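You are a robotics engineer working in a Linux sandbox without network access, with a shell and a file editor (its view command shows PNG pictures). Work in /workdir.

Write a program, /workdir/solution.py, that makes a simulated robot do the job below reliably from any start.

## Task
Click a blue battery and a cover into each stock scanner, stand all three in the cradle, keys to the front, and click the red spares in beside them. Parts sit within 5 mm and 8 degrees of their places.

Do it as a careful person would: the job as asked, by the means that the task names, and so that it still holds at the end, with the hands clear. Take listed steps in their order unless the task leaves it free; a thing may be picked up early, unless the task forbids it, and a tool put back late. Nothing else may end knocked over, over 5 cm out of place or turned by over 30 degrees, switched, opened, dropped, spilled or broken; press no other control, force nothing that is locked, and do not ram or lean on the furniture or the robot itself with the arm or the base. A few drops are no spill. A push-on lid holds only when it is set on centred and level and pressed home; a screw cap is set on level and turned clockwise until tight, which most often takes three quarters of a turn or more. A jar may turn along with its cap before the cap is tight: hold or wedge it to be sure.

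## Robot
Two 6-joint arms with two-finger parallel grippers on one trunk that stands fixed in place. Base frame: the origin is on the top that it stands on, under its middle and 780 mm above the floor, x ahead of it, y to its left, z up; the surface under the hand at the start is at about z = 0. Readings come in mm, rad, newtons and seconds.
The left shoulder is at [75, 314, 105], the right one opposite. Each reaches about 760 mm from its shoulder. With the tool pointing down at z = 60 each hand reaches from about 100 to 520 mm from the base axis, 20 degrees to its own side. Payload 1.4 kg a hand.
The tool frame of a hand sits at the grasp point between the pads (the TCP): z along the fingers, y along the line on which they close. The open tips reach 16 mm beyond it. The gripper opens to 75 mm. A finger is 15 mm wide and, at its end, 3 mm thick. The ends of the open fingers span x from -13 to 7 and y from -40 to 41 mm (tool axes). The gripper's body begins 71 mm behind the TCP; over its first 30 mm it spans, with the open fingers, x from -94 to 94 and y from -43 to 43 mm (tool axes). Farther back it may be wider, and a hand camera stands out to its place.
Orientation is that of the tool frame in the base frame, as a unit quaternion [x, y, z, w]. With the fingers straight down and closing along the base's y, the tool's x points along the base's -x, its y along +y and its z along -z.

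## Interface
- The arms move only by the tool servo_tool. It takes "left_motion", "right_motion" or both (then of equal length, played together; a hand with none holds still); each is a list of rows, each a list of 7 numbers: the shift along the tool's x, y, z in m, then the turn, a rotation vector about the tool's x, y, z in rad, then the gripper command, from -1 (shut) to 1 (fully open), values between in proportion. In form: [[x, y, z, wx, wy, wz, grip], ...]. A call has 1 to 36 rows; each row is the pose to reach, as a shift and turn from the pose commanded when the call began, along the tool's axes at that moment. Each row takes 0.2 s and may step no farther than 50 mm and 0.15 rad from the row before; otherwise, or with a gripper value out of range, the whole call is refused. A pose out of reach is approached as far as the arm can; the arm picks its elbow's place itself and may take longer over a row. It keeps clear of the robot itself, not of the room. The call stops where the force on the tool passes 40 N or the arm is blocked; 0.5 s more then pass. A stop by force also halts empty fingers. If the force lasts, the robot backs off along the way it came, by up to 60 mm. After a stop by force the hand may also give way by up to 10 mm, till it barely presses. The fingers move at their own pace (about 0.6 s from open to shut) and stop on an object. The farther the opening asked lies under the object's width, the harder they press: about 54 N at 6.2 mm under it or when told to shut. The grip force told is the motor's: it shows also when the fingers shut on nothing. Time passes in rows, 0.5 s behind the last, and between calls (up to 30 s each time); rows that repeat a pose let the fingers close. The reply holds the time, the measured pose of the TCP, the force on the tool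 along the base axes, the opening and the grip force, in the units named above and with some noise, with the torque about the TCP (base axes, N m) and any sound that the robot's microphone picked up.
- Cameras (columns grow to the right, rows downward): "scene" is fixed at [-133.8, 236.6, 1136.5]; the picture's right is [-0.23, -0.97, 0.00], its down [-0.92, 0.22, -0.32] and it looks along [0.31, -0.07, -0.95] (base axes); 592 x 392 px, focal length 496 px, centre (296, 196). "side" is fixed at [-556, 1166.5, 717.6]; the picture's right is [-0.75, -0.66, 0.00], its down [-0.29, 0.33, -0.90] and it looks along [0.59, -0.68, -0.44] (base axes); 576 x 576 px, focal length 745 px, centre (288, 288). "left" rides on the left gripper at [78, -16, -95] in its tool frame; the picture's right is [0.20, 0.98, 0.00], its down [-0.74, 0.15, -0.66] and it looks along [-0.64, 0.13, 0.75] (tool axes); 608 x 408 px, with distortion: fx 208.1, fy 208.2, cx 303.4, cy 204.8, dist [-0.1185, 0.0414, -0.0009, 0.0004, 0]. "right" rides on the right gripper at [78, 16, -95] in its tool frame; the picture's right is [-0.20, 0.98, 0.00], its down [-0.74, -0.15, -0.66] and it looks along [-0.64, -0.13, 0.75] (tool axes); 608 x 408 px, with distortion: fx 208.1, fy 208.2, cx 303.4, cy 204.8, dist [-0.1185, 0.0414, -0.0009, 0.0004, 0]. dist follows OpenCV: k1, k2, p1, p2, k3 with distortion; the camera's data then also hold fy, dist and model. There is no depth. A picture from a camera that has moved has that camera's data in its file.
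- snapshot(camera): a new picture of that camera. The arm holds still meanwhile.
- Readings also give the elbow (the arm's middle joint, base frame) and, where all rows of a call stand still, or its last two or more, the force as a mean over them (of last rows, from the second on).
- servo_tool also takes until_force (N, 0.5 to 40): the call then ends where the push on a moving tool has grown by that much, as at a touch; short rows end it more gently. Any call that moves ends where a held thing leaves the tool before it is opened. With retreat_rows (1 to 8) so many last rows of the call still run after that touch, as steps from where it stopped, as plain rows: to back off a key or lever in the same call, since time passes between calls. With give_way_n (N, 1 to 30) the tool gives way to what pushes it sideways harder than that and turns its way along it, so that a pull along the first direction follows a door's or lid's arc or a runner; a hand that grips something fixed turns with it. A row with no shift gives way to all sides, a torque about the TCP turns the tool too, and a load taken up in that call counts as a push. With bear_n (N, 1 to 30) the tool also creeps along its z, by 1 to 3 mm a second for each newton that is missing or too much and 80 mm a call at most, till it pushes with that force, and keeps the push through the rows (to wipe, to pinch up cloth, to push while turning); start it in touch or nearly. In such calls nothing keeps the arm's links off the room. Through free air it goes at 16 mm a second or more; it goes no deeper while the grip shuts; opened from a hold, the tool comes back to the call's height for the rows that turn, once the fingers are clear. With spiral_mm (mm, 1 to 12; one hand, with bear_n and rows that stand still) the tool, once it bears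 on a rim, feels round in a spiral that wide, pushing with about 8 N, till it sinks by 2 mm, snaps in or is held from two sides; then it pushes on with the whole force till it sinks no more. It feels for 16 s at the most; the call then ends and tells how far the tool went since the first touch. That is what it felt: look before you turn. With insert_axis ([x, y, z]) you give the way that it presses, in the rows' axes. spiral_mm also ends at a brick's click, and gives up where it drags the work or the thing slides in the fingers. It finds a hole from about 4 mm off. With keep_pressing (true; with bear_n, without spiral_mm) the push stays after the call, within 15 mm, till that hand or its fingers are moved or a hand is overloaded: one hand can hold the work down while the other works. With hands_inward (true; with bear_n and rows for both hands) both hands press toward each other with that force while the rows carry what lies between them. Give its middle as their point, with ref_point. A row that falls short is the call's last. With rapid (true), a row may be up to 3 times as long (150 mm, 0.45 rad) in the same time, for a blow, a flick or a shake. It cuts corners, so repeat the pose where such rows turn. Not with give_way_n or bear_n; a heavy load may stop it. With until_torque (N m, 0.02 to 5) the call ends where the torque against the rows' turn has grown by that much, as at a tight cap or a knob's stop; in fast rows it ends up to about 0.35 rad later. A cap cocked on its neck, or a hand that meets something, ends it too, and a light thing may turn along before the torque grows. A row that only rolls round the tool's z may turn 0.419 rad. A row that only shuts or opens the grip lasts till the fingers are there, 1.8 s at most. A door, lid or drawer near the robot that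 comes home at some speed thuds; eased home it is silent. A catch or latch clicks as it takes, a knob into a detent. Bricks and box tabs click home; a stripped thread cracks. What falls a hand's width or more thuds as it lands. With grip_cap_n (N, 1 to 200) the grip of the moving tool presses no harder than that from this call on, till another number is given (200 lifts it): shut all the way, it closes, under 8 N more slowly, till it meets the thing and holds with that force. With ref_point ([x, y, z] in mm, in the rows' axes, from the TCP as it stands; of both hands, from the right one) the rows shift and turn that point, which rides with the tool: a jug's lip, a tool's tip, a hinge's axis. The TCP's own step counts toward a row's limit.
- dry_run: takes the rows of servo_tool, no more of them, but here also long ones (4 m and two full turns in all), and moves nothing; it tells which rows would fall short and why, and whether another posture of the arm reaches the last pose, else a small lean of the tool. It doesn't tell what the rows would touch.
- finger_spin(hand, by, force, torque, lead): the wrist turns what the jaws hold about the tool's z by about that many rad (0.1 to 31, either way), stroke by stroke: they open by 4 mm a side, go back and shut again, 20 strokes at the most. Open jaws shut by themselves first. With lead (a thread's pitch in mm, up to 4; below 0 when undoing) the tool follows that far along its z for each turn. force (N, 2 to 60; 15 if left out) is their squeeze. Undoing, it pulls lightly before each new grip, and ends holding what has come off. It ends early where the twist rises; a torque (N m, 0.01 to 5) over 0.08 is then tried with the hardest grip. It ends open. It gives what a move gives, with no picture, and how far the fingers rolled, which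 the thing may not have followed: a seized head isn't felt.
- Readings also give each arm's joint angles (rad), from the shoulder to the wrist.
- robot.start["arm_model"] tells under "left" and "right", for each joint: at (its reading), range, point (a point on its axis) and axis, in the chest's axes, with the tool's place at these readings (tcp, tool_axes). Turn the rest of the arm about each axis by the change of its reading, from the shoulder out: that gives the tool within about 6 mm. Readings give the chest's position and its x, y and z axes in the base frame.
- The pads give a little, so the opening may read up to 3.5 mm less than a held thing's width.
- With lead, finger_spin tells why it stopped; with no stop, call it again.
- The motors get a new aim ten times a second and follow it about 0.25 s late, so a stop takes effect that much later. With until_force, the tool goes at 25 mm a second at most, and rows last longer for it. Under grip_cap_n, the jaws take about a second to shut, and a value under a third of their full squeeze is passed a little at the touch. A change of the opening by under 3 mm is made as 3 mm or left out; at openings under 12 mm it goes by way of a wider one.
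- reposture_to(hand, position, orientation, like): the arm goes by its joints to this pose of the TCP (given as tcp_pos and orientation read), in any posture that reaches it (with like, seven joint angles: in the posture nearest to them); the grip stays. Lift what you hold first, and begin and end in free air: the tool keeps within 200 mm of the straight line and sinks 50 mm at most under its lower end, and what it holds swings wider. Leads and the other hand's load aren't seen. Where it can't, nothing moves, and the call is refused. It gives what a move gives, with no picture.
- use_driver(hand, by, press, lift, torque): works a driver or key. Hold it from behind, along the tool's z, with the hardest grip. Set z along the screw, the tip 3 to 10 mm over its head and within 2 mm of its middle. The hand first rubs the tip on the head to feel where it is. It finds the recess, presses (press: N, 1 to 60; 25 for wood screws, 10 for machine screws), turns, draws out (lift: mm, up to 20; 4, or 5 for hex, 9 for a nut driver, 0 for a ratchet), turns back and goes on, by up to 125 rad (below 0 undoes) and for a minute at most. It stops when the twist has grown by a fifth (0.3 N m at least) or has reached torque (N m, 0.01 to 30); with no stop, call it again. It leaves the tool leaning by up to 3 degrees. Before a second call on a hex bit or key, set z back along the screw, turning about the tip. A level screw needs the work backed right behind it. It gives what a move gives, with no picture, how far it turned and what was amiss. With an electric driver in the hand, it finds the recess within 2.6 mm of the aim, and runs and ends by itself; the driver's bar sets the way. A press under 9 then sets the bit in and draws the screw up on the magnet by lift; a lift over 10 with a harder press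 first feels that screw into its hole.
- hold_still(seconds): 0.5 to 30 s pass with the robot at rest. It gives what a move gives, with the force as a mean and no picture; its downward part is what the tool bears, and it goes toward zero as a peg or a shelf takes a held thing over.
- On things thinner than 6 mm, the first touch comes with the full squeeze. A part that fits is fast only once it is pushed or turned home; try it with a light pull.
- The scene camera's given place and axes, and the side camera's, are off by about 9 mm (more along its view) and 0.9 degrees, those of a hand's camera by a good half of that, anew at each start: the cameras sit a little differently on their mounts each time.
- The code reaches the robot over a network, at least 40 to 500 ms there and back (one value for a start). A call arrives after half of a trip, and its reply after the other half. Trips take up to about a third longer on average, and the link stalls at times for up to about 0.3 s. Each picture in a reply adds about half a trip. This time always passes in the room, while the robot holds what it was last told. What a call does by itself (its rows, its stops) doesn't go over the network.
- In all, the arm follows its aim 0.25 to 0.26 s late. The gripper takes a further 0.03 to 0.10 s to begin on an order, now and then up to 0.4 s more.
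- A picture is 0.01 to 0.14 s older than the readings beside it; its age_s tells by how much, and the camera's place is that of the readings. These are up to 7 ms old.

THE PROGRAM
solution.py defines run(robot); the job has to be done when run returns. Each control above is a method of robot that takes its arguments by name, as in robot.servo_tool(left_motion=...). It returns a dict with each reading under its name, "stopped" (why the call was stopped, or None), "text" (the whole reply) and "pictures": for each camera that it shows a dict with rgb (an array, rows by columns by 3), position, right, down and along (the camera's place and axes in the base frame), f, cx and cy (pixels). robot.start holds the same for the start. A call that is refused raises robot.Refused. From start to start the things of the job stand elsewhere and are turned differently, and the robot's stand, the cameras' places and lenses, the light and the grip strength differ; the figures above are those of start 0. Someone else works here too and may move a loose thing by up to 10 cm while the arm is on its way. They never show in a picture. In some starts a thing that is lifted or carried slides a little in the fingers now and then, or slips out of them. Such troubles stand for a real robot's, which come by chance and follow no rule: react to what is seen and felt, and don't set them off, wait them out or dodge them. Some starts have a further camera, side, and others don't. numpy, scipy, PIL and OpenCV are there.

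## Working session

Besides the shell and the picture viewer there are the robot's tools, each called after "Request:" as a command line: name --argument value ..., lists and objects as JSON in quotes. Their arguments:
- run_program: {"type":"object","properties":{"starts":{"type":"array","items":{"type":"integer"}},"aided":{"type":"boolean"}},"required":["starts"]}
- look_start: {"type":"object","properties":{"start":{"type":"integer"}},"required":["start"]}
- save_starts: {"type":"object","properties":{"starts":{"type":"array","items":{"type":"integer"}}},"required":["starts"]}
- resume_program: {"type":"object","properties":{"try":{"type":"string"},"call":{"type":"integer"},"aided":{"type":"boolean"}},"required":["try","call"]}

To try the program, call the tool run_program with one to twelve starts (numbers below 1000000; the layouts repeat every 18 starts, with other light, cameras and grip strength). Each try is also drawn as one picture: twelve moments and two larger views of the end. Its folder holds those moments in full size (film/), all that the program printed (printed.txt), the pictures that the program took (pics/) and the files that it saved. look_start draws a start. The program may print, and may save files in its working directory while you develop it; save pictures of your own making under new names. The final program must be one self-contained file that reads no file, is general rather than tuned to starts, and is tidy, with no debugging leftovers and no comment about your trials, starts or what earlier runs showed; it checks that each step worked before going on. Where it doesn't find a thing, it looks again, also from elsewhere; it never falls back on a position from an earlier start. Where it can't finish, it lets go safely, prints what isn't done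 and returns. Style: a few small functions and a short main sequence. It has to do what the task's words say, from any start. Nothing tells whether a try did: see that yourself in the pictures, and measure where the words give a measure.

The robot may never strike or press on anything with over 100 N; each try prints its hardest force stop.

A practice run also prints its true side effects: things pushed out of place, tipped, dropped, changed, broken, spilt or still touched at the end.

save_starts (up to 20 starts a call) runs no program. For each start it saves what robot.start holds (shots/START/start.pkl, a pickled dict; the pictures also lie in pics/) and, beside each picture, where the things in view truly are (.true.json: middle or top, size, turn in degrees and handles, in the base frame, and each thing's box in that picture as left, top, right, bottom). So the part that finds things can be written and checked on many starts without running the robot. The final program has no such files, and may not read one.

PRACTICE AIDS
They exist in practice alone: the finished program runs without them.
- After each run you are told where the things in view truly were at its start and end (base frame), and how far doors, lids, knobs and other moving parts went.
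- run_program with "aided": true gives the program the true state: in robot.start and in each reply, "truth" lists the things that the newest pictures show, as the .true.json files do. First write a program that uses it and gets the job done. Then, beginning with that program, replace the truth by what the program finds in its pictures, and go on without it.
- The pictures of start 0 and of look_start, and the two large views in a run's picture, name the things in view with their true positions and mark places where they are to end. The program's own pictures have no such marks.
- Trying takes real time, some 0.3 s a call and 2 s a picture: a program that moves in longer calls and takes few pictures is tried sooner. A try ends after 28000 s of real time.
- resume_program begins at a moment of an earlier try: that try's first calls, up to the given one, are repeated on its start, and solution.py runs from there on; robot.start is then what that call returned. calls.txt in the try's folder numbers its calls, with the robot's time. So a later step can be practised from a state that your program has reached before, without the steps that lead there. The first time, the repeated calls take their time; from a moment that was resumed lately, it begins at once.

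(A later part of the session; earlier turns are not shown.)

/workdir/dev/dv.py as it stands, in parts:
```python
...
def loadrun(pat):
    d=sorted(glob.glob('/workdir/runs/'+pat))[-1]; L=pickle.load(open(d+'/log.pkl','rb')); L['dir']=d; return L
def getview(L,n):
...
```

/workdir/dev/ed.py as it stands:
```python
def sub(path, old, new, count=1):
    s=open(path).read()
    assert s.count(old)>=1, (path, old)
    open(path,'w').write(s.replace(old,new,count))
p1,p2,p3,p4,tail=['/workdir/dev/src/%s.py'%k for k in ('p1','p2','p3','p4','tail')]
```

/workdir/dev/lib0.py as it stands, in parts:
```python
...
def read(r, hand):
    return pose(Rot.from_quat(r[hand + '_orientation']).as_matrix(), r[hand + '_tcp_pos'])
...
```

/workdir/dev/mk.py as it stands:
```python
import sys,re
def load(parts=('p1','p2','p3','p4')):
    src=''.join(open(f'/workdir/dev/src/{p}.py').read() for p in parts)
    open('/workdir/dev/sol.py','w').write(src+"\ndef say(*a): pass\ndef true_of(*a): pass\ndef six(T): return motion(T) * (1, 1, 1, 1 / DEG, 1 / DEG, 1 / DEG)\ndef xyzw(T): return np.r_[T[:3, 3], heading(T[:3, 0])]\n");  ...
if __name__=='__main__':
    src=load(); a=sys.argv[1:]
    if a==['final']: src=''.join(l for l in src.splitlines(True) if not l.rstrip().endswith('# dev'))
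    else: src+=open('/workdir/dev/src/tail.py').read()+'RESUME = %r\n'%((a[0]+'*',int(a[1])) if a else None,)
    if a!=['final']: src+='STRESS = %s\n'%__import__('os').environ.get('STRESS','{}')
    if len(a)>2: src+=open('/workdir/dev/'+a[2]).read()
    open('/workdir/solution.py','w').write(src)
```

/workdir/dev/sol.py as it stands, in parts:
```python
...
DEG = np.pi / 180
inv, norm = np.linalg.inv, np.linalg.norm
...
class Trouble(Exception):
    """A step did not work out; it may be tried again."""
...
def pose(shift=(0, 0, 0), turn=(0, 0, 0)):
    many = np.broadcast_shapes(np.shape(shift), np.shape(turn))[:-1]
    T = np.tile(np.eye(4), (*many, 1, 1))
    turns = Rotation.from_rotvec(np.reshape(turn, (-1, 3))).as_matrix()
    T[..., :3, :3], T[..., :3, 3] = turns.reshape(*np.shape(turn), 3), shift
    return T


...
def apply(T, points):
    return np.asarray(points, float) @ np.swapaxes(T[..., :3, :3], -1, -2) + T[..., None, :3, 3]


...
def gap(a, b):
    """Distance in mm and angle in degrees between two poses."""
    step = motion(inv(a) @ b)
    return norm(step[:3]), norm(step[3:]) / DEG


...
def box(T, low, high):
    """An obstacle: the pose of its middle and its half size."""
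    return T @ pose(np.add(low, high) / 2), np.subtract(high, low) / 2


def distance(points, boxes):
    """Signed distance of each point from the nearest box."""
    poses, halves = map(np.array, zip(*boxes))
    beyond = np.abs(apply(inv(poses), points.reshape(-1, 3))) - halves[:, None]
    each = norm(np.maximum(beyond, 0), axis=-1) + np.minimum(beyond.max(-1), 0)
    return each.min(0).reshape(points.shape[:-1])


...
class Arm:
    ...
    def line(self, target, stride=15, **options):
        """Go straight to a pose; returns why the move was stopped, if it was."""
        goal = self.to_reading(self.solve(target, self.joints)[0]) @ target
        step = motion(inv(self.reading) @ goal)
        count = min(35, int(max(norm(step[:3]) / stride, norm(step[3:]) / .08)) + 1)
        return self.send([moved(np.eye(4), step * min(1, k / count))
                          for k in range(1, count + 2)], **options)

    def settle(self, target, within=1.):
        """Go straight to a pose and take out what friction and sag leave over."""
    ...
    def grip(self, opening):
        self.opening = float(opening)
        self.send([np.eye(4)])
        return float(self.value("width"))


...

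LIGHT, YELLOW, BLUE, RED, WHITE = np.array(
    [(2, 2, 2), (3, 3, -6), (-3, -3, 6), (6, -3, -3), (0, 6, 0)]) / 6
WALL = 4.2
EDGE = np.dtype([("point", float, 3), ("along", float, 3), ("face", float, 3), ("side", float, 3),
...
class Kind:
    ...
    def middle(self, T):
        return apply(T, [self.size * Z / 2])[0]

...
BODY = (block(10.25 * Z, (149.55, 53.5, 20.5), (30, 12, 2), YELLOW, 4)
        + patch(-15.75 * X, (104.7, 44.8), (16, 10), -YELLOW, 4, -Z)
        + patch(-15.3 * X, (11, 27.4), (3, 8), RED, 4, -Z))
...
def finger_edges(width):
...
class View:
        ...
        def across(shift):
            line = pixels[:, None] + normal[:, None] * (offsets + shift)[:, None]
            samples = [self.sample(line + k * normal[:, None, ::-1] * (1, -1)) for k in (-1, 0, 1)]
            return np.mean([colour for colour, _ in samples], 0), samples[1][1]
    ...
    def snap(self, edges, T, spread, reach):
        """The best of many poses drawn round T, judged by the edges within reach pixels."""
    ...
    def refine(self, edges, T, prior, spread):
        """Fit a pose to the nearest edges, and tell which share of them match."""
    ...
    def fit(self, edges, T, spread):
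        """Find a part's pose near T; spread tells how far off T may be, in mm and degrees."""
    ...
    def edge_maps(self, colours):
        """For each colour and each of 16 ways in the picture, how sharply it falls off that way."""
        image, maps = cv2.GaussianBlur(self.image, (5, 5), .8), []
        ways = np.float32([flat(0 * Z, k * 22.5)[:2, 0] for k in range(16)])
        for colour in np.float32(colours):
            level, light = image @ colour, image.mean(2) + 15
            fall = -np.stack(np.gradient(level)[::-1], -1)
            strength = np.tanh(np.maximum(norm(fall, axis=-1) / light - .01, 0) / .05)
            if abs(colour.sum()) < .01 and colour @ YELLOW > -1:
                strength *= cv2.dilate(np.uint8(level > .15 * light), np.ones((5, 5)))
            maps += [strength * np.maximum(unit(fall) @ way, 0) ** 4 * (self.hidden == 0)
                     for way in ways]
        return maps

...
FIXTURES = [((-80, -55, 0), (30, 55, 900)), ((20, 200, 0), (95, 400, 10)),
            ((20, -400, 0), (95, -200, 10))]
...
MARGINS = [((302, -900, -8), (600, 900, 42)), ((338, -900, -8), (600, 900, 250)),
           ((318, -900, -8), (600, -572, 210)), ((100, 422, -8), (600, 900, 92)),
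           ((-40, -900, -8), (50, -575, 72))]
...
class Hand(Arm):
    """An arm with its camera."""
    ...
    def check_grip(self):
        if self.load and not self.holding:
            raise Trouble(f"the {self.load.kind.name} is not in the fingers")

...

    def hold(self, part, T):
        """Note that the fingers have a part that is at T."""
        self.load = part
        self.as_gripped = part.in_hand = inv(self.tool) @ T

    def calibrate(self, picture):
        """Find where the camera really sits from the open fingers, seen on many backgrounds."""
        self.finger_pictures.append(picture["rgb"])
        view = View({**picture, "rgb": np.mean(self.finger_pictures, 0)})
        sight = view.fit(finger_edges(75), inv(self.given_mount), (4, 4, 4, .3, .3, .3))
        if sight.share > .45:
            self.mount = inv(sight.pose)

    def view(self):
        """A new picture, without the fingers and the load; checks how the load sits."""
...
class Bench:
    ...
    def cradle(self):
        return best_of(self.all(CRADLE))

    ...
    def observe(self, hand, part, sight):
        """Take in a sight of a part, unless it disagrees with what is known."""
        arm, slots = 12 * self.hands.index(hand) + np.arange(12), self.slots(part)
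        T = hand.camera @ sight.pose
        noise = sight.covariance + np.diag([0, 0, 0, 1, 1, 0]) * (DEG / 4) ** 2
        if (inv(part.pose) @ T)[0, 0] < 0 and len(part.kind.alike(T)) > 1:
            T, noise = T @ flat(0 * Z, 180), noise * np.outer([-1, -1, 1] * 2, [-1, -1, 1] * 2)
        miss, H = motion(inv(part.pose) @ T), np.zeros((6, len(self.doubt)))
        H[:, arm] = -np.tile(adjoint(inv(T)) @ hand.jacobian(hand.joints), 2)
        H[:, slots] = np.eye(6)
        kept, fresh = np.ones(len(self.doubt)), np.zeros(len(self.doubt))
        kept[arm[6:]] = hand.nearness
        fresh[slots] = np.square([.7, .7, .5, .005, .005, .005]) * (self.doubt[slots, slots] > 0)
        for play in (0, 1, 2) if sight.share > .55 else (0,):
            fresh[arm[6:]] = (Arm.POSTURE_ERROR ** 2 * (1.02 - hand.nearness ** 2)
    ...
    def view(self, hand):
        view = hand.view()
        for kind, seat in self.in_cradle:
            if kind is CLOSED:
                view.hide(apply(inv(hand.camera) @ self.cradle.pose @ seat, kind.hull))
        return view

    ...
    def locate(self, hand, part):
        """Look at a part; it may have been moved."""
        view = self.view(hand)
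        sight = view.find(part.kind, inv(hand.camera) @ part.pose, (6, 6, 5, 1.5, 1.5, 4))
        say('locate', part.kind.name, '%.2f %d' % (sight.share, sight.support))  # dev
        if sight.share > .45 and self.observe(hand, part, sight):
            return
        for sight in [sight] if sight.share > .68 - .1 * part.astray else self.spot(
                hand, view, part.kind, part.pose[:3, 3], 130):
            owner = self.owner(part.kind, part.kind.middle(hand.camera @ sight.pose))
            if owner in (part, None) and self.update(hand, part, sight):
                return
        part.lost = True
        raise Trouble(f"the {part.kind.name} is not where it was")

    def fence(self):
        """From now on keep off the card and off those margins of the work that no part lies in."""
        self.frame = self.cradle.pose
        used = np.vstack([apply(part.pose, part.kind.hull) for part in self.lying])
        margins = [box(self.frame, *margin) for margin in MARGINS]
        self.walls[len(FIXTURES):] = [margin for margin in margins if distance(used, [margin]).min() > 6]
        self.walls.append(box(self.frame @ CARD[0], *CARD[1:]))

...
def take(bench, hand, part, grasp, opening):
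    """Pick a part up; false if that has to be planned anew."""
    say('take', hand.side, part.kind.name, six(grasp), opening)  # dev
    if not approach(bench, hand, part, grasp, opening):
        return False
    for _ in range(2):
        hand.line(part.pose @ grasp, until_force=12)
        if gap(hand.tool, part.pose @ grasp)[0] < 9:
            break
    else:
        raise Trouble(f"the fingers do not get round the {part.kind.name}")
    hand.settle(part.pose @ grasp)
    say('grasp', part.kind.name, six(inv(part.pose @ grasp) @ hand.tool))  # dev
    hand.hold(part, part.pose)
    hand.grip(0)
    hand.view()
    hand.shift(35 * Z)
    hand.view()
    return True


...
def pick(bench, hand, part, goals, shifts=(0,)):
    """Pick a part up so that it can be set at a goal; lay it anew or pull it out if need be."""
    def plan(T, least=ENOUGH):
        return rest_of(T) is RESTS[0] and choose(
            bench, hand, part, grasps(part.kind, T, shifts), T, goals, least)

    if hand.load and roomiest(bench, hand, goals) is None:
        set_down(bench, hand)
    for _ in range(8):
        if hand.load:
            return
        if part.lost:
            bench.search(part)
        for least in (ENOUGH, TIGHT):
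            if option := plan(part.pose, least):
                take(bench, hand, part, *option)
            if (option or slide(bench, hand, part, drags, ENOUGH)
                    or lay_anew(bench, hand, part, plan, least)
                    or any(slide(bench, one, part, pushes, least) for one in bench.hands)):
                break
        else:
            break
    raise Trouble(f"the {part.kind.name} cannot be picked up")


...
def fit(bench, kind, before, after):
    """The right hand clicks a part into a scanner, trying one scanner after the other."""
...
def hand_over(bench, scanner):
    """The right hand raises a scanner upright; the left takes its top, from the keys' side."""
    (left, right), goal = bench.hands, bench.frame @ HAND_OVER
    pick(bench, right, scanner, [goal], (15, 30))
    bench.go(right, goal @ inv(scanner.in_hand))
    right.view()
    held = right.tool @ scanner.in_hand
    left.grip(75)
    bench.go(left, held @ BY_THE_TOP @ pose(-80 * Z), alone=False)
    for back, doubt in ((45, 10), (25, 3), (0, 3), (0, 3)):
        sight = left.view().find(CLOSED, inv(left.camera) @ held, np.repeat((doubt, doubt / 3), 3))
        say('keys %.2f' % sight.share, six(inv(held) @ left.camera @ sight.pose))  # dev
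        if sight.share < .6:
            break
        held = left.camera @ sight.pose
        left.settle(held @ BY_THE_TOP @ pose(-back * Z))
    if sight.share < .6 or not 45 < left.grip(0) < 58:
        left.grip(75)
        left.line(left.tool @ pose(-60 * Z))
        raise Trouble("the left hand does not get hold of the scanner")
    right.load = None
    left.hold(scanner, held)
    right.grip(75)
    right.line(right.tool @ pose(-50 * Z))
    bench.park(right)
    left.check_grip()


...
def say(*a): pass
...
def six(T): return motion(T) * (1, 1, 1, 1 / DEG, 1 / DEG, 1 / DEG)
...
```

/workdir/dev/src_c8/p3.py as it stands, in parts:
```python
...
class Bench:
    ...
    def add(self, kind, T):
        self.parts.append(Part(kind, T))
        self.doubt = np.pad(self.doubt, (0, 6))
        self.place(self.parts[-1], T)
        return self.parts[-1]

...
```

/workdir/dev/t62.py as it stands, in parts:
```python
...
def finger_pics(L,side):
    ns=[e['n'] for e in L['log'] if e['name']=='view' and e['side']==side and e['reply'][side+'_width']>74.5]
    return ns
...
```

```bash
cd /workdir/dev && cat t62.py; ls ../runs | tail -50 | tr '\n' ' '; df -h /workdir | tail -1; cat t63.py; cat t58.py; cat t59.py; cat t50.py
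```

```text
from dv import *
import sys
def finger_pics(L,side):
    ns=[e['n'] for e in L['log'] if e['name']=='view' and e['side']==side and e['reply'][side+'_width']>74.5]
    return ns
if __name__=='__main__':
  ims=[]
  for a in sys.argv[1:]:
    pat,k=a.split(':'); k=int(k); L=loadrun(pat); side='right'; ns=finger_pics(L,side)[:k]
    vs=[getview(L,n) for n in ns]; e=next(e for e in L['log'] if e['n']==ns[-1] and e['name']=='snapshot')
    f=next(x for x in L['log'] if x['name']=='fit' and x['n']==ns[-1] and x['kind'] is None)
    v=View(dict(e['pic'],rgb=np.mean([x.raw for x in vs],0)))
    im=overlay(v,[(finger_edges(75),f['T'])],s=3,gain=1.8)[400:1000,500:1400]; im=np.ascontiguousarray(im); cv2.putText(im,a+' %.2f'%f['share'],(5,25),0,.8,(255,255,255),2); ims.append(im)
  while len(ims)%2: ims.append(ims[0]*0)
  Image.fromarray(np.vstack([np.hstack(ims[k:k+2]) for k in range(0,len(ims),2)])).save('/tmp/a.png')
016_start6 017_start6 018_start6 019_start6 020_start6 021_start4 021_start6 022_start1 022_start2 022_start3 022_start6 023_start3 024_start0 024_start10 024_start11 024_start12 024_start5 024_start7 024_start8 024_start9 025_start0 025_start10 025_start11 025_start2 025_start8 025_start9 026_start18 026_start19 026_start20 026_start21 026_start22 026_start23 026_start24 026_start25 026_start26 026_start27 026_start28 026_start29 027_start30 027_start31 027_start32 027_start33 027_start34 027_start35 027_start36 027_start37 027_start38 027_start39 027_start40 027_start41 /dev/vda        252G  5.8G   76G   8% /
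# battery fits on top of scanners: old and new contrast
from dv import *
import re,sys,sol
old=View.contrast
def new(self, edges, pixels, normal, offsets):
    def across(shift):
        line = pixels[:, None] + normal[:, None] * (offsets + shift)[:, None]
        samples = [self.sample(line + k * normal[:, None, ::-1] * (1, -1)) for k in (-1, 0, 1)]
        return np.mean([colour for colour, _ in samples], 0), samples[1][1]
    (inner, seen_inner), (outer, seen_outer) = across(-.5), across(.5)
    least=np.where((edges["colour"]==BLUE).all(1),0,-999)[:,None]
    a,b=(np.maximum(np.einsum("nsc,nc->ns", side, edges["colour"]),least) for side in (inner,outer))
    return (a-b)* (seen_inner & seen_outer), (inner + outer).mean(2) / 2 + 15
for pat in sys.argv[1:]:
    L=loadrun(pat); c=0
    for l in open(L['dir']+'/dev.txt'):
        m=re.match(r'\[(\d+)\] search (blue battery) (\d+) (left|right) \[(.*)\]',l)
        if not m or int(m[3])>3: continue
        c+=1
        if c>14: break
        n=int(m[1]); b=offline(pat,n-1); hand=b.left if m[4]=='left' else b.right; v=getview(L,n)
        part=next(p for p in b.parts if p.lost and p.kind.name==m[2] and p.share); kind=part.kind; out=[]
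        aim=np.array(m[5].split(),float); ts=[t for t in v.truth or [] if t['name']=='scanner battery']
        for f in (old,new):
            View.contrast=f
            ok=[s for s in b.spot_fallen(hand,v,part,aim) if b.credible(hand,kind,s,part.pose)]
            if not ok or not ts: out.append('-'); continue
            s=ok[0]; T=hand.camera@s.pose; cc=kind.middle(T); t=min(ts,key=lambda t:norm(t['centre']-cc))
            out.append('%.2f %d d%s t%.0f/%s z%d'%(s.share,s.support,(cc-t['centre']).round().astype(int).tolist(),np.arccos(T[2,2])/DEG,t['tilt'],t['centre'][2]))
        print(pat[-2:],n,hand.side[0],*('%-42s'%o for o in out),flush=True)
# the new search on the pictures of earlier searches
from dv import *
import re,sys
NAMES={'blue':'scanner battery','red':'spare battery','cover':'battery cover'}
for pat in sys.argv[1:]:
    L=loadrun(pat); 
    for l in open(L['dir']+'/dev.txt'):
        m=re.match(r'\[(\d+)\] search (.*?) (\d+) (left|right) \[(.*)\]',l)
        if not m or int(m[3])>4: continue
        n=int(m[1]); b=offline(pat,n-1); hand=b.left if m[4]=='left' else b.right; v=getview(L,n)
        part=next(p for p in b.parts if p.lost and p.kind.name==m[2] and p.share); kind=part.kind
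        for k,seat in b.in_cradle:
            if k is CLOSED: v.hide(apply(inv(hand.camera)@b.cradle.pose@seat,k.hull))
        aim=np.array(m[5].split(),float); t=time.time()
        ss=b.spot_fallen(hand,v,part,aim); ok=[s for s in ss if b.credible(hand,kind,s,part.pose)]
        ts=[t for t in v.truth or [] if t['name']==NAMES.get(kind.name.split()[0],'stock scanner')]
        def d(s):
            T=hand.camera@s.pose; c=kind.middle(T)
            if not ts: return 'no truth'
            t=min(ts,key=lambda t:norm(t['centre']-c)); return '%.2f %d %s off %.0f tilt %.0f/%s'%(s.share,s.support,c.round().astype(int),norm(t['centre']-c),np.arccos(T[2,2])/DEG,t['tilt'])
        print(pat[-2:],n,kind.name[:5]+kind.name[-3:],m[3],'%.0fs'%(time.time()-t),d(ok[0]) if ok else '-','| rej '+d(ss[0]) if ss and (not ok or ok[0] is not ss[0]) and ss[0].support<100 and kind.is_scanner else '',flush=True)
from dv import *
import re,sys
ims=[]
for a in sys.argv[1:]:
    pat,n=a.split(':'); n=int(n); pat='026_start'+pat if len(pat)<3 else pat; L=loadrun(pat)
    m=next(m for l in open(L['dir']+'/dev.txt') if (m:=re.match(r'\[(%d)\] search (.*?) (\d+) (left|right) \[(.*)\]'%n,l)))
    b=offline(pat,n-1); hand=b.left if m[4]=='left' else b.right; v=getview(L,n)
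    part=next(p for p in b.parts if p.lost and p.kind.name==m[2] and p.share); kind=part.kind
    ss=[s for s in b.spot_fallen(hand,v,part,np.array(m[5].split(),float)) if b.credible(hand,kind,s,part.pose)]
    im=overlay(v,[(kind.looks[0],s.pose) for s in ss[:1]],s=1); 
    for t in v.truth or []:
        if t['name'].endswith({'cover':'cover','blue battery':'scanner battery','red spare':'spare battery'}.get(kind.name,'stock scanner')):
            u=v.project(apply(inv(hand.camera),[t['centre']]))[0]; cv2.circle(im,tuple(u.astype(int).tolist()),5,(255,0,0),1)
    cv2.putText(im,a,(5,20),0,.6,(255,255,255),2); ims.append(im)
while len(ims)%3: ims.append(ims[0]*0)
Image.fromarray(np.vstack([np.hstack(ims[k:k+3]) for k in range(0,len(ims),3)])).save('/tmp/a.png')
# flat survey regression with Bench.spot
from dv import *
import sys
tot={}
for d in sorted(glob.glob('/workdir/runs/'+sys.argv[1])):
    L=loadrun(d.split('/')[-1]); end=next(int(l[1:l.index(']')]) for l in open(d+'/dev.txt') if 'STEP lay_out' in l)
    for n in snaps(L):
        if n>end: break
        v=getview(L,n); cam=v.tool@v.mount; mid=v.tool[:3,3]+160*v.tool[:3,2]/-v.tool[2,2]
        for name in {e['kind'] for e in L['log'] if e['name']=='fit' and e['pic'][0]==n and e['kind']}:
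            kind=globals()[name]; t=time.time()
            old=[]
            for s in sorted([(e['share'],e['T']) for e in L['log'] if e['name']=='fit' and e['pic'][0]==n and e['kind']==name],key=lambda s:-s[0]):
                if s[0]>.68 and all(norm(s[1][:3,3]-o[1][:3,3])>35 for o in old): old.append(s)
            new=[s[:2] for s in Bench.spot(None,types.SimpleNamespace(camera=cam),v,kind,mid,190)]
            both=sum(any(norm(a[1][:3,3]-b[1][:3,3])<15 for b in new) for a in old)
            r=tot.setdefault(name,np.zeros(5)); r+=(both,len(old)-both,len(new)-both,1,time.time()-t)
            if len(old)!=both or len(new)!=both: print(d[-8:],n,name,'old',[(round(float(a),2),*(cam@T)[:2,3].astype(int).tolist()) for a,T in old],'new',[(round(float(a),2),*(cam@T)[:2,3].astype(int).tolist()) for a,T in new])
print(tot)
```

```bash
cd /workdir/dev && export PYTHONPATH=.:$PYTHONPATH && cat > e1.py <<'EOF'
from ed import *
sub(p3, '''        sight = view.fit(finger_edges(75), inv(self.given_mount), (4, 4, 4, .3, .3, .3))
        if sight.share > .45:
            self.mount = inv(sight.pose)
''', '''        edges, given, spread = finger_edges(75), inv(self.given_mount), np.repeat((6, .3 * DEG), 3)
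        starts = [inv(self.mount)] + [view.snap(edges, given, spread, 30) for _ in range(4)]
        sight = max((view.refine(edges, view.snap(edges, T, spread / 3, 8), given, spread)
                     for T in starts), key=lambda sight: sight.support)
        say('calibrate', self.side, '%.2f %d' % (sight.share, sight.support), six(given @ inv(sight.pose)))  # dev
        if sight.support > 30:
            self.mount = inv(sight.pose)
''')
EOF
python3 e1.py && cat > t64.py <<'EOF'
# the calibration replayed on the pictures of earlier runs
from dv import *
import sys,sol
from t62 import finger_pics
for d in sorted(glob.glob('/workdir/runs/'+sys.argv[1])):
    L=loadrun(d.split('/')[-1]); out=[]
    for k,side in enumerate(('left','right')):
        g=L['states'][1]['hands'][k]['given_mount']; h=types.SimpleNamespace(given_mount=g,mount=g,finger_pictures=[],side=side); sup=[]; ms=[]
        sol.say=lambda *a: sup.append(a[2].split()[1])
        for n in finger_pics(L,side)[:8]:
            e=next(e for e in L['log'] if e['n']==n and e['name']=='snapshot')
            Hand.calibrate(h,dict(e['pic'],rgb=getview(L,n).raw)); ms.append(h.mount)
        old=[e for e in L['log'] if e['name']=='view' and e['side']==side][-1]['mount']
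        out.append('%s old %.1f sup %s d %s'%(side[0],gap(old,h.mount)[0],' '.join(sup),' '.join('%.0f'%gap(m,h.mount)[0] for m in ms)))
    print(d[-7:],' | '.join(out),flush=True)
EOF
export OMP_NUM_THREADS=1; (timeout 550 python3 t64.py '026*' > /tmp/o1.txt 2>&1 &) ; timeout 550 python3 t64.py '027*'; sleep 5; cat /tmp/o1.txt
```

```text
start30 l old 0.0 sup 58 60 60 60 58 58 58 58 d 0 0 0 0 0 0 0 0 | r old 0.1 sup 54 56 56 60 60 60 60 60 d 0 0 0 0 0 0 0 0
start31 l old 0.0 sup 58 62 62 62 62 62 62 62 d 0 0 0 0 0 0 0 0 | r old 0.2 sup 48 44 42 40 52 54 54 d 1 1 0 0 0 0 0
start32 l old 0.0 sup 58 60 62 62 d 0 0 0 0 | r old 0.1 sup 56 60 60 d 0 0 0
start33 l old 0.2 sup 56 56 58 56 56 d 0 0 0 0 0 | r old 0.1 sup 54 56 56 46 52 58 60 62 d 0 0 0 0 1 0 0 0
start34 l old 0.1 sup 56 62 62 62 62 62 62 62 d 0 0 0 0 0 0 0 0 | r old 0.1 sup 54 54 50 50 52 52 52 d 0 0 0 0 0 0 0
start35 l old 0.1 sup 58 62 62 62 62 62 62 62 d 0 0 0 0 0 0 0 0 | r old 0.0 sup 50 60 48 46 52 54 56 58 d 0 0 1 1 1 1 0 0
start36 l old 0.1 sup 64 64 64 64 62 60 58 62 d 0 0 0 0 0 0 0 0 | r old 0.0 sup 58 50 48 48 d 0 0 1 0
start37 l old 0.0 sup 52 56 58 58 d 0 0 0 0 | r old 15.7 sup 58 62 64 64 60 60 60 60 d 0 0 0 0 0 0 0 0
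start38 l old 0.0 sup 52 58 58 58 58 58 58 58 d 0 0 0 0 0 0 0 0 | r old 0.0 sup 58 54 48 44 56 54 56 58 d 0 0 0 0 0 0 0 0
start39 l old 0.0 sup 56 62 62 62 62 60 60 60 d 0 0 0 0 0 0 0 0 | r old 0.0 sup 54 48 44 48 56 60 64 d 1 0 0 0 0 0 0
start40 l old 0.0 sup 62 60 60 60 60 60 60 60 d 0 0 0 0 0 0 0 0 | r old 0.1 sup 54 56 48 42 62 60 60 60 d 0 0 1 1 0 0 0 0
start41 l old 0.1 sup 58 62 62 64 64 64 62 62 d 0 0 0 0 0 0 0 0 | r old 0.1 sup 54 58 58 58 58 62 62 64 d 0 0 0 0 0 0 0 0
Traceback (most recent call last):
  File "/workdir/dev/t64.py", line 2, in <module>
    from dv import *
  File "/workdir/dev/dv.py", line 5, in <module>
    np.set_printoptions(suppress=True,precision=2,linewidth=200)
    ^^
NameError: name 'np' is not defined
```

```bash
cd /workdir/dev && export PYTHONPATH=.:$PYTHONPATH OMP_NUM_THREADS=1 && python3 - <<'EOF'
s=open('mk.py').read()
s=s.replace("open('/workdir/dev/sol.py','w').write(","tmp='/workdir/dev/sol%d.tmp'%os.getpid(); open(tmp,'w').write(").replace("; return src","; os.replace(tmp,'/workdir/dev/sol.py'); return src").replace('import sys,re','import sys,re,os')
open('mk.py','w').write(s)
EOF
(timeout 550 python3 t64.py '02[45]*' > /tmp/o1.txt 2>&1 &) ; timeout 550 python3 t64.py '026*'; sleep 15; cat /tmp/o1.txt
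```

```text
start18 l old 0.0 sup 56 60 62 58 60 60 60 60 d 0 0 0 0 0 0 0 0 | r old 0.1 sup 58 58 52 54 58 58 62 62 d 0 0 0 0 0 0 0 0
start19 l old 0.0 sup 62 64 64 64 62 64 64 64 d 0 0 0 0 0 0 0 0 | r old 0.0 sup 48 58 60 64 60 60 60 d 0 0 0 0 0 0 0
start20 l old 0.1 sup 56 60 60 60 60 d 0 0 0 0 0 | r old 0.1 sup 50 58 54 56 62 60 60 52 d 1 1 1 1 0 0 0 0
start21 l old 0.0 sup 50 60 58 d 0 0 0 | r old 0.0 sup 50 54 52 48 58 d 0 0 1 0 0
start22 l old 0.1 sup 58 60 60 62 60 58 58 58 d 0 0 0 0 0 0 0 0 | r old 0.1 sup 46 52 42 42 50 50 d 0 0 0 0 0 0
start23 l old 0.1 sup 60 62 62 60 60 62 64 62 d 0 0 0 0 0 0 0 0 | r old 0.1 sup 60 62 60 62 62 64 64 d 0 0 0 0 0 0 0
start24 l old 0.0 sup 56 54 56 58 58 56 58 56 d 0 0 0 0 0 0 0 0 | r old 0.1 sup 42 52 44 40 42 44 d 0 0 0 1 0 0
start25 l old 0.0 sup 58 60 62 62 62 62 62 62 d 0 0 0 0 0 0 0 0 | r old 0.1 sup 52 54 48 d 0 0 0
start26 l old 0.1 sup 52 54 54 54 54 54 54 54 d 0 0 0 0 0 0 0 0 | r old 6.1 sup 58 60 60 58 58 60 60 60 d 0 0 0 0 0 0 0 0
start27 l old 0.1 sup 56 54 56 58 56 58 56 56 d 0 0 0 0 0 0 0 0 | r old 0.0 sup 62 60 56 58 60 60 58 58 d 0 0 0 0 0 0 0 0
start28 l old 0.0 sup 60 64 64 64 64 64 64 64 d 0 0 0 0 0 0 0 0 | r old 0.0 sup 58 62 56 56 64 62 60 d 0 0 0 0 0 0 0
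start29 l old 0.1 sup 64 64 62 62 60 60 60 60 d 0 0 0 0 0 0 0 0 | r old 13.1 sup 50 54 56 56 58 58 d 0 0 0 0 0 0
_start0 l old 0.0 sup 50 56 54 d 0 0 0 | r old 0.1 sup 42 46 40 44 52 d 1 1 0 1 0
start10 l old 0.0 sup 56 60 58 58 58 54 54 54 d 0 0 0 0 0 0 0 0 | r old 0.1 sup 46 46 40 38 44 d 0 0 0 0 0
start11 l old 0.1 sup 60 60 60 d 0 0 0 | r old 0.0 sup 60 64 52 50 d 1 0 0 0
start12 l old 0.1 sup 60 60 60 60 60 58 58 d 0 0 0 0 0 0 0 | r old 0.1 sup 44 48 44 48 52 52 d 0 0 0 0 0 0
_start5 l old 0.0 sup 60 64 62 64 64 60 60 58 d 0 0 0 0 0 0 0 0 | r old 0.0 sup 42 44 42 d 0 0 0
_start7 l old 0.0 sup 56 58 60 62 58 58 56 56 d 0 0 0 0 0 0 0 0 | r old 0.0 sup 52 56 52 d 0 0 0
_start8 l old 0.1 sup 64 62 62 d 0 0 0 | r old 0.0 sup 48 48 44 d 0 0 0
_start9 l old 0.1 sup 56 56 58 56 56 56 56 56 d 0 0 0 0 0 0 0 0 | r old 0.1 sup 44 44 44 d 0 0 0
_start0 l old 0.0 sup 50 52 54 54 54 54 56 56 d 0 0 0 0 0 0 0 0 | r old 0.1 sup 56 58 d 0 0
start10 l old 0.1 sup 56 60 60 60 60 60 58 58 d 0 0 0 0 0 0 0 0 | r old 0.0 sup 52 58 54 58 60 d 0 0 1 0 0
start11 l old 0.1 sup 60 60 60 60 60 60 60 60 d 0 0 0 0 0 0 0 0 | r old 0.1 sup 58 58 d 0 0
_start2 l old 0.1 sup 54 60 60 60 60 60 60 60 d 0 0 0 0 0 0 0 0 | r old 0.0 sup 58 56 56 50 56 58 d 0 0 0 0 0 0
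_start8 l old 0.1 sup 62 62 62 62 64 64 60 60 d 0 0 0 0 0 0 0 0 | r old 0.1 sup 58 56 56 58 58 60 58 d 0 0 0 0 0 0 0
_start9 l old 0.0 sup 54 58 60 d 0 0 0 | r old 0.1 sup 50 50 52 d 0 0 0
```

```bash
cd /workdir/dev && for k in "empty scanner" "blue battery" "red spare" "cover" "cradle"; do echo -n "$k: "; grep -h "MAP $k" ../runs/02[4-7]*/dev.txt | awk '{print $NF}' | sort | uniq -c | awk '{printf "%s×%s ",$2,$1}'; echo; done; for d in ../runs/02[67]*; do echo -n "$(basename $d | cut -c10-):$(grep -c MAP $d/dev.txt) "; done; echo; grep -E "note|MAP" ../runs/027_start32/dev.txt | cut -c1-80 | head -50
```

```text
empty scanner: 0.70×2 0.72×3 0.73×1 0.74×2 0.75×4 0.76×3 0.77×3 0.78×5 0.79×4 0.80×5 0.81×8 0.82×7 0.83×6 0.84×7 0.85×13 0.86×8 0.87×6 0.88×6 0.89×3 0.90×4 0.91×2 0.92×2 0.93×2 0.97×1 0.98×2 0.99×1 1.00×4 
blue battery: 0.75×3 0.76×1 0.80×1 0.82×1 0.84×1 0.85×2 0.87×1 0.88×2 0.89×1 0.90×2 0.91×5 0.92×1 0.94×3 0.96×2 0.97×9 0.98×3 1.00×76 
red spare: 0.77×1 0.81×2 0.83×1 0.85×2 0.87×2 0.88×1 0.92×1 0.94×2 0.96×2 0.97×1 0.98×6 1.00×55 
cover: 0.69×2 0.70×2 0.71×4 0.72×1 0.73×1 0.74×9 0.75×1 0.76×6 0.77×2 0.78×4 0.79×5 0.80×6 0.81×1 0.82×2 0.83×3 0.85×3 0.86×2 0.87×4 0.88×2 0.89×7 0.90×3 0.91×7 0.92×1 0.93×10 0.94×1 0.95×4 0.96×5 0.97×1 0.98×7 1.00×9 
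cradle: 0.87×1 0.88×1 0.90×3 0.91×2 0.92×3 0.93×10 0.94×7 0.95×8 0.96×2 0.97×1 
18:13 19:13 20:13 21:14 22:13 23:13 24:13 25:13 26:13 27:13 28:13 29:13 30:12 31:12 32:12 33:12 34:12 35:12 36:12 37:12 38:12 39:12 40:12 41:12 
[2]  note empty scanner 0.78 [274.2 572.9   0.8   0.1]
[4]  note empty scanner 0.81 [434.7 633.8   5.   -4.2]
[4]  note empty scanner 0.77 [272.9 584.9  10.1   0.1]
[4]  note empty scanner 0.76 [440.1 537.3   5.    1.2]
[6]  note cradle 0.93 [248.5 269.7   6.   -0.7]
[9]  note cradle 0.88 [256.5 258.   -2.4  -4.2]
[11]  note blue battery 1.00 [ 226.6 -164.     8.     1.1]
[11]  note blue battery 1.00 [ 304.9 -185.2    6.5   74.5]
[11]  note blue battery 1.00 [ 233.  -237.9    8.6  111.4]
[11]  note red spare 1.00 [ 388.4 -172.5    8.6 -177.6]
[11]  note red spare 0.98 [ 307.9 -247.5    6.7  175.8]
[13]  note red spare 0.77 [ 392.6 -159.6    7.5    3.2]
[13]  note cover 0.93 [ 478.5 -168.6    4.4   -1.9]
[13]  note cover 0.88 [ 480.  -250.4    4.6  179. ]
[13]  note cover 0.70 [ 615.7 -271.8    9.5   -0.9]
[13] MAP empty scanner [275.6 587.    8.7  -0. ] 0.78
[13] MAP empty scanner [437.9 636.2   5.5  -4.1] 0.81
[13] MAP empty scanner [436.6 527.7   4.3   1.3] 0.76
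[13] MAP cradle [257.  270.6   8.5  -0.6] 0.93
[13] MAP blue battery [ 230.5 -162.2    6.7    2.5] 1.00
[13] MAP blue battery [ 306.9 -176.9    5.4   75.6] 1.00
[13] MAP blue battery [ 239.1 -231.2    6.5  113.1] 1.00
[13] MAP red spare [ 392.7 -163.7    8.3 -176. ] 1.00
[13] MAP red spare [ 314.3 -242.7    6.   177.4] 0.98
[13] MAP cover [ 479.7 -166.8    4.9   -1.6] 0.93
[13] MAP cover [ 480.7 -250.3    4.5  179.1] 0.88
[13] MAP cover [ 616.3 -271.5    8.3   -0.8] 0.70
```

```bash
cd /workdir; grep -h "obs REJECTED" runs/02[4-7]*/dev.txt | wc -l; ls runs/027_start32; head -c 1500 runs/027_start32/printed.txt
```

```text
103
calls.txt
dev.txt
film
film.png
log.pkl
pics
printed.txt
solution.py
blue battery [ 236. -230.] on 1 True 14
blue battery [ 231. -163.] on 0 True 6
blue battery [ 307. -176.] on 2 True 6
cover [ 486. -250.] on 2 False 30
fit: the cover is not in the fingers
cover [218.   2.] on 2 False 30
cover [218.   2.] on 0 True 14
cover [ 483. -167.] on 1 True 14
fit: the cover cannot be picked up
fit: the cover cannot be picked up
fit: the cover cannot be picked up
fit: the cover cannot be picked up
fit: the cover cannot be picked up
fit: the cover cannot be picked up
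fit: the cover cannot be picked up
fit: the cover cannot be picked up
fit: the cover cannot be picked up
fit: the cover cannot be picked up
fit: the cover cannot be picked up
fit: the cover cannot be picked up
Not done: fit, stand, stand, stand, add_spare, add_spare
```

```bash
cd /workdir && for d in runs/02[4-7]*; do grep -H -E "is not where it was" $d/dev.txt | sed 's/runs.//; s/.dev.txt//' | cut -c1-90; done | awk '{print $1,$4,$5,$6}' | tr '\n' ';' | cut -c1-3000; echo
```

```text
024_start10:[457] scanner with cover;024_start12:[790] cradle is not;024_start12:[795] cradle is not;024_start12:[800] cradle is not;024_start9:[877] cradle is not;026_start18:[645] cover is not;026_start23:[119] blue battery is;026_start23:[284] blue battery is;026_start24:[365] cover is not;026_start26:[755] scanner with cover;026_start26:[767] scanner with cover;026_start26:[782] scanner with cover;026_start26:[794] scanner with cover;026_start27:[269] cover is not;027_start31:[522] scanner with battery;027_start33:[254] empty scanner is;027_start33:[458] blue battery is;027_start33:[473] blue battery is;027_start33:[500] empty scanner is;027_start33:[646] empty scanner is;027_start33:[676] blue battery is;027_start34:[177] blue battery is;027_start34:[578] scanner with cover;027_start36:[84] empty scanner is;027_start36:[94] empty scanner is;027_start36:[718] red spare is;027_start38:[751] scanner with battery;027_start38:[759] cover is not;027_start38:[847] cover is not;027_start40:[289] blue battery is;027_start41:[242] blue battery is;
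```

```bash
cd /workdir/dev && export PYTHONPATH=.:$PYTHONPATH OMP_NUM_THREADS=1 && grep -n "calibrate'" src/p3.py | cut -c1-80 && cat > t65.py <<'EOF'
# did a part that no hand had touched change its place?
from dv import *
import sys
for d in sorted(glob.glob('/workdir/runs/'+sys.argv[1])):
    L=pickle.load(open(d+'/log.pkl','rb')); first=[t for t in L['start'].get('truth') or []]
    tips=[]; seen=set(); out=[]
    for e in L['log']:
        if e['name']=='servo_tool': tips+=[e['r']['left_tcp_pos'],e['r']['right_tcp_pos']]
        if e['name']=='snapshot' and e['truth']:
            for t in e['truth']:
                same=[f for f in first if f['name']==t['name']]
                if not same: continue
                c=np.array(t['centre']); off=min(norm(c-f['centre']) for f in same); key=(t['name'],*np.round(c/15))
                if off>12 and key not in seen:
                    seen.add(key); P=np.array(tips) if tips else np.zeros((1,3))+999
                    if norm((P-c)[:,:2],axis=1).min()>70: out.append((e['n'],t['name'][-12:],c.round().astype(int).tolist(),int(off)))
    print(d[-11:],out[:3])
EOF
timeout 500 python3 t65.py '02[4-7]*' | grep -v '\[\]$' | cut -c1-220
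```

```text
72:        say('calibrate', self.side, '%.2f %d' % (sight.share, sight.support),
026_start19 [(57, 'tock scanner', [353, 592, 21], 70)]
026_start20 [(272, 'attery cover', [387, -34, 9], 162)]
026_start25 [(690, 'nner battery', [320, 266, 62], 415), (690, 'attery cover', [320, 265, 61], 445)]
```

```bash
cd /workdir/dev && export PYTHONPATH=.:$PYTHONPATH OMP_NUM_THREADS=1 && cat > e2.py <<'EOF'
from ed import *
# fix 2
sub(p3, '''        """From now on keep off the card and off those margins of the work that no part lies in."""
        self.frame = self.cradle.pose
        used = np.vstack([apply(part.pose, part.kind.hull) for part in self.lying])
        margins = [box(self.frame, *margin) for margin in MARGINS]
        self.walls[len(FIXTURES):] = [margin for margin in margins if distance(used, [margin]).min() > 6]
''', '''        """From now on keep off the card and off the margins of the work."""
        self.frame = self.cradle.pose
        self.walls[len(FIXTURES):] = [box(self.frame, *margin) for margin in MARGINS]
''')
sub(p3, '''            T = hand.camera @ sight.pose
            twins =''', '''            T = hand.camera @ sight.pose
            if distance(kind.middle(T), self.walls) < 0:
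                continue
            twins =''')
sub(p4, '''            break
    raise Trouble(f"the {part.kind.name} cannot be picked up")''', '''            break
    part.lost = True
    raise Trouble(f"the {part.kind.name} cannot be picked up")''')
# fix 3
sub(p2, '''LIGHT, YELLOW, BLUE, RED, WHITE = np.array(
    [(2, 2, 2), (3, 3, -6), (-3, -3, 6), (6, -3, -3), (0, 6, 0)]) / 6
''', '''# Weights of red, green and blue. Those of a hue add up to zero.
LIGHT, YELLOW, BLUE, RED, WHITE, BLACK_ON_YELLOW = np.array(
    [(2, 2, 2), (3, 3, -6), (-3, -3, 6), (6, -3, -3), (0, 6, 0), (-3, -3, 5)]) / 6
''')
sub(p2, "(16, 10), -YELLOW, 4, -Z)", "(16, 10), BLACK_ON_YELLOW, 4, -Z)")
sub(p2, '''            return np.mean([colour for colour, _ in samples], 0), samples[1][1]
        (inner, seen_inner), (outer, seen_outer) = across(-.5), across(.5)
        fall = np.einsum("nsc,nc->ns", inner - outer, edges["colour"]) * (seen_inner & seen_outer)
        return fall, (inner + outer).mean(2) / 2 + 15
''', '''            colours = np.mean([colour for colour, _ in samples], 0)
            level = np.einsum("nsc,nc->ns", colours, edges["colour"])
            hue = edges["colour"].sum(1, keepdims=True) == 0  # less yellow is not yet blue
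            return np.where(hue, np.maximum(level, 0), level), colours.mean(2), samples[1][1]
        inner, outer = np.array(across(-.5)), np.array(across(.5))
        return (inner[0] - outer[0]) * inner[2] * outer[2], (inner[1] + outer[1]) / 2 + 15
''')
sub(p2, "            if abs(colour.sum()) < .01 and colour @ YELLOW > -1:", "            if colour.sum() == 0:")
# deeper grasps
sub(p4, '''    for _ in range(2):
        hand.line(part.pose @ grasp, until_force=12)
        if gap(hand.tool, part.pose @ grasp)[0] < 9:
            break
    else:
        raise Trouble(f"the fingers do not get round the {part.kind.name}")
    hand.settle(part.pose @ grasp)
    say('grasp', part.kind.name, six(inv(part.pose @ grasp) @ hand.tool))  # dev
    hand.hold(part, part.pose)
    hand.grip(0)
    hand.view()
''', '''    for depth in (0, 7, 14):  # it may lie lower than it looks
        place = pose(-depth * Z) @ part.pose
        if depth:
            hand.grip(opening)
        for _ in range(2):
            hand.line(place @ grasp, until_force=12)
            if gap(hand.tool, place @ grasp)[0] < 9:
                break
        else:
            raise Trouble(f"the fingers do not get round the {part.kind.name}")
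        hand.settle(place @ grasp)
        say('grasp', part.kind.name, depth, six(inv(place @ grasp) @ hand.tool))  # dev
        in_hand = inv(hand.tool) @ place
        if hand.grip(0) > 10:
            break
    hand.hold(part, in_hand)
    hand.view()
''')
sub(p3, '''    def hold(self, part, T):
        """Note that the fingers have a part that is at T."""
        self.load = part
        self.as_gripped = part.in_hand = inv(self.tool) @ T
''', '''    def hold(self, part, in_hand):
        self.load, self.as_gripped, part.in_hand = part, in_hand, in_hand
        self.check_grip()
''')
sub(p4, "    left.hold(scanner, held)\n", "    left.hold(scanner, inv(left.tool) @ held)\n")
EOF
python3 e2.py && cat > t66.py <<'EOF'
# all logged fits replayed with the present code: how much do the results change?
from dv import *
import sys,sol,collections
res=collections.defaultdict(list)
for pat in sys.argv[1:]:
    L=loadrun(pat); fits=[e for e in L['log'] if e['name']=='fit' and e['kind'] and e['share']>.6]
    views={}
    for e in fits[::3]:
        n=e['pic'][0]
        if n not in views: views={n:getview(L,n)}
        v=views[n]; kind=getattr(sol,e['kind']); sp=np.multiply(e['spread'],(1,1,1,DEG,DEG,DEG))
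        a=v.refine(kind.looks[e['look']],e['T'],e['T0'],sp)
        res[e['kind']].append((*gap(e['T'],a.pose),a.share-e['share'],a.share))
for k,r in res.items():
    r=np.array(r); print(k,len(r),'mm',np.percentile(r[:,0],(50,90,99)),'deg',np.percentile(r[:,1],(50,90,99)),'dshare',np.percentile(r[:,2],(1,10,50,90)))
EOF
(timeout 550 python3 t66.py '026_start19' '026_start22' '026_start25' > /tmp/o1.txt 2>&1 &) ; timeout 550 python3 t66.py '027_start30' '027_start35' '027_start39'; sleep 5; cat /tmp/o1.txt
```

```text
EMPTY 62 mm [0.05 0.64 2.43] deg [0.06 0.75 1.63] dshare [-0.46 -0.28  0.    0.01]
CRADLE 39 mm [0.22 0.71 0.81] deg [0.19 0.51 1.01] dshare [-0.48 -0.45 -0.19  0.01]
BATTERY 89 mm [0.21 2.38 9.2 ] deg [0.35 2.15 8.34] dshare [-0.45 -0.34 -0.15  0.  ]
SPARE 90 mm [0.11 0.95 2.96] deg [0.14 0.7  5.77] dshare [-0.44 -0.05  0.    0.  ]
COVER 157 mm [0.03 0.19 3.89] deg [0.04 0.21 4.94] dshare [-0.15 -0.04  0.    0.  ]
LOADED 20 mm [0.55 1.27 1.85] deg [0.75 1.58 1.99] dshare [-0.74 -0.61 -0.43 -0.32]
CLOSED 107 mm [0.06 0.2  0.39] deg [0.07 0.17 0.44] dshare [-0.1  -0.06  0.    0.01]
Traceback (most recent call last):
  File "/workdir/dev/t66.py", line 12, in <module>
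    a=v.refine(kind.looks[e['look']],e['T'],e['T0'],sp)
               ^^^^^^^^^^
AttributeError: 'tuple' object has no attribute 'looks'
```

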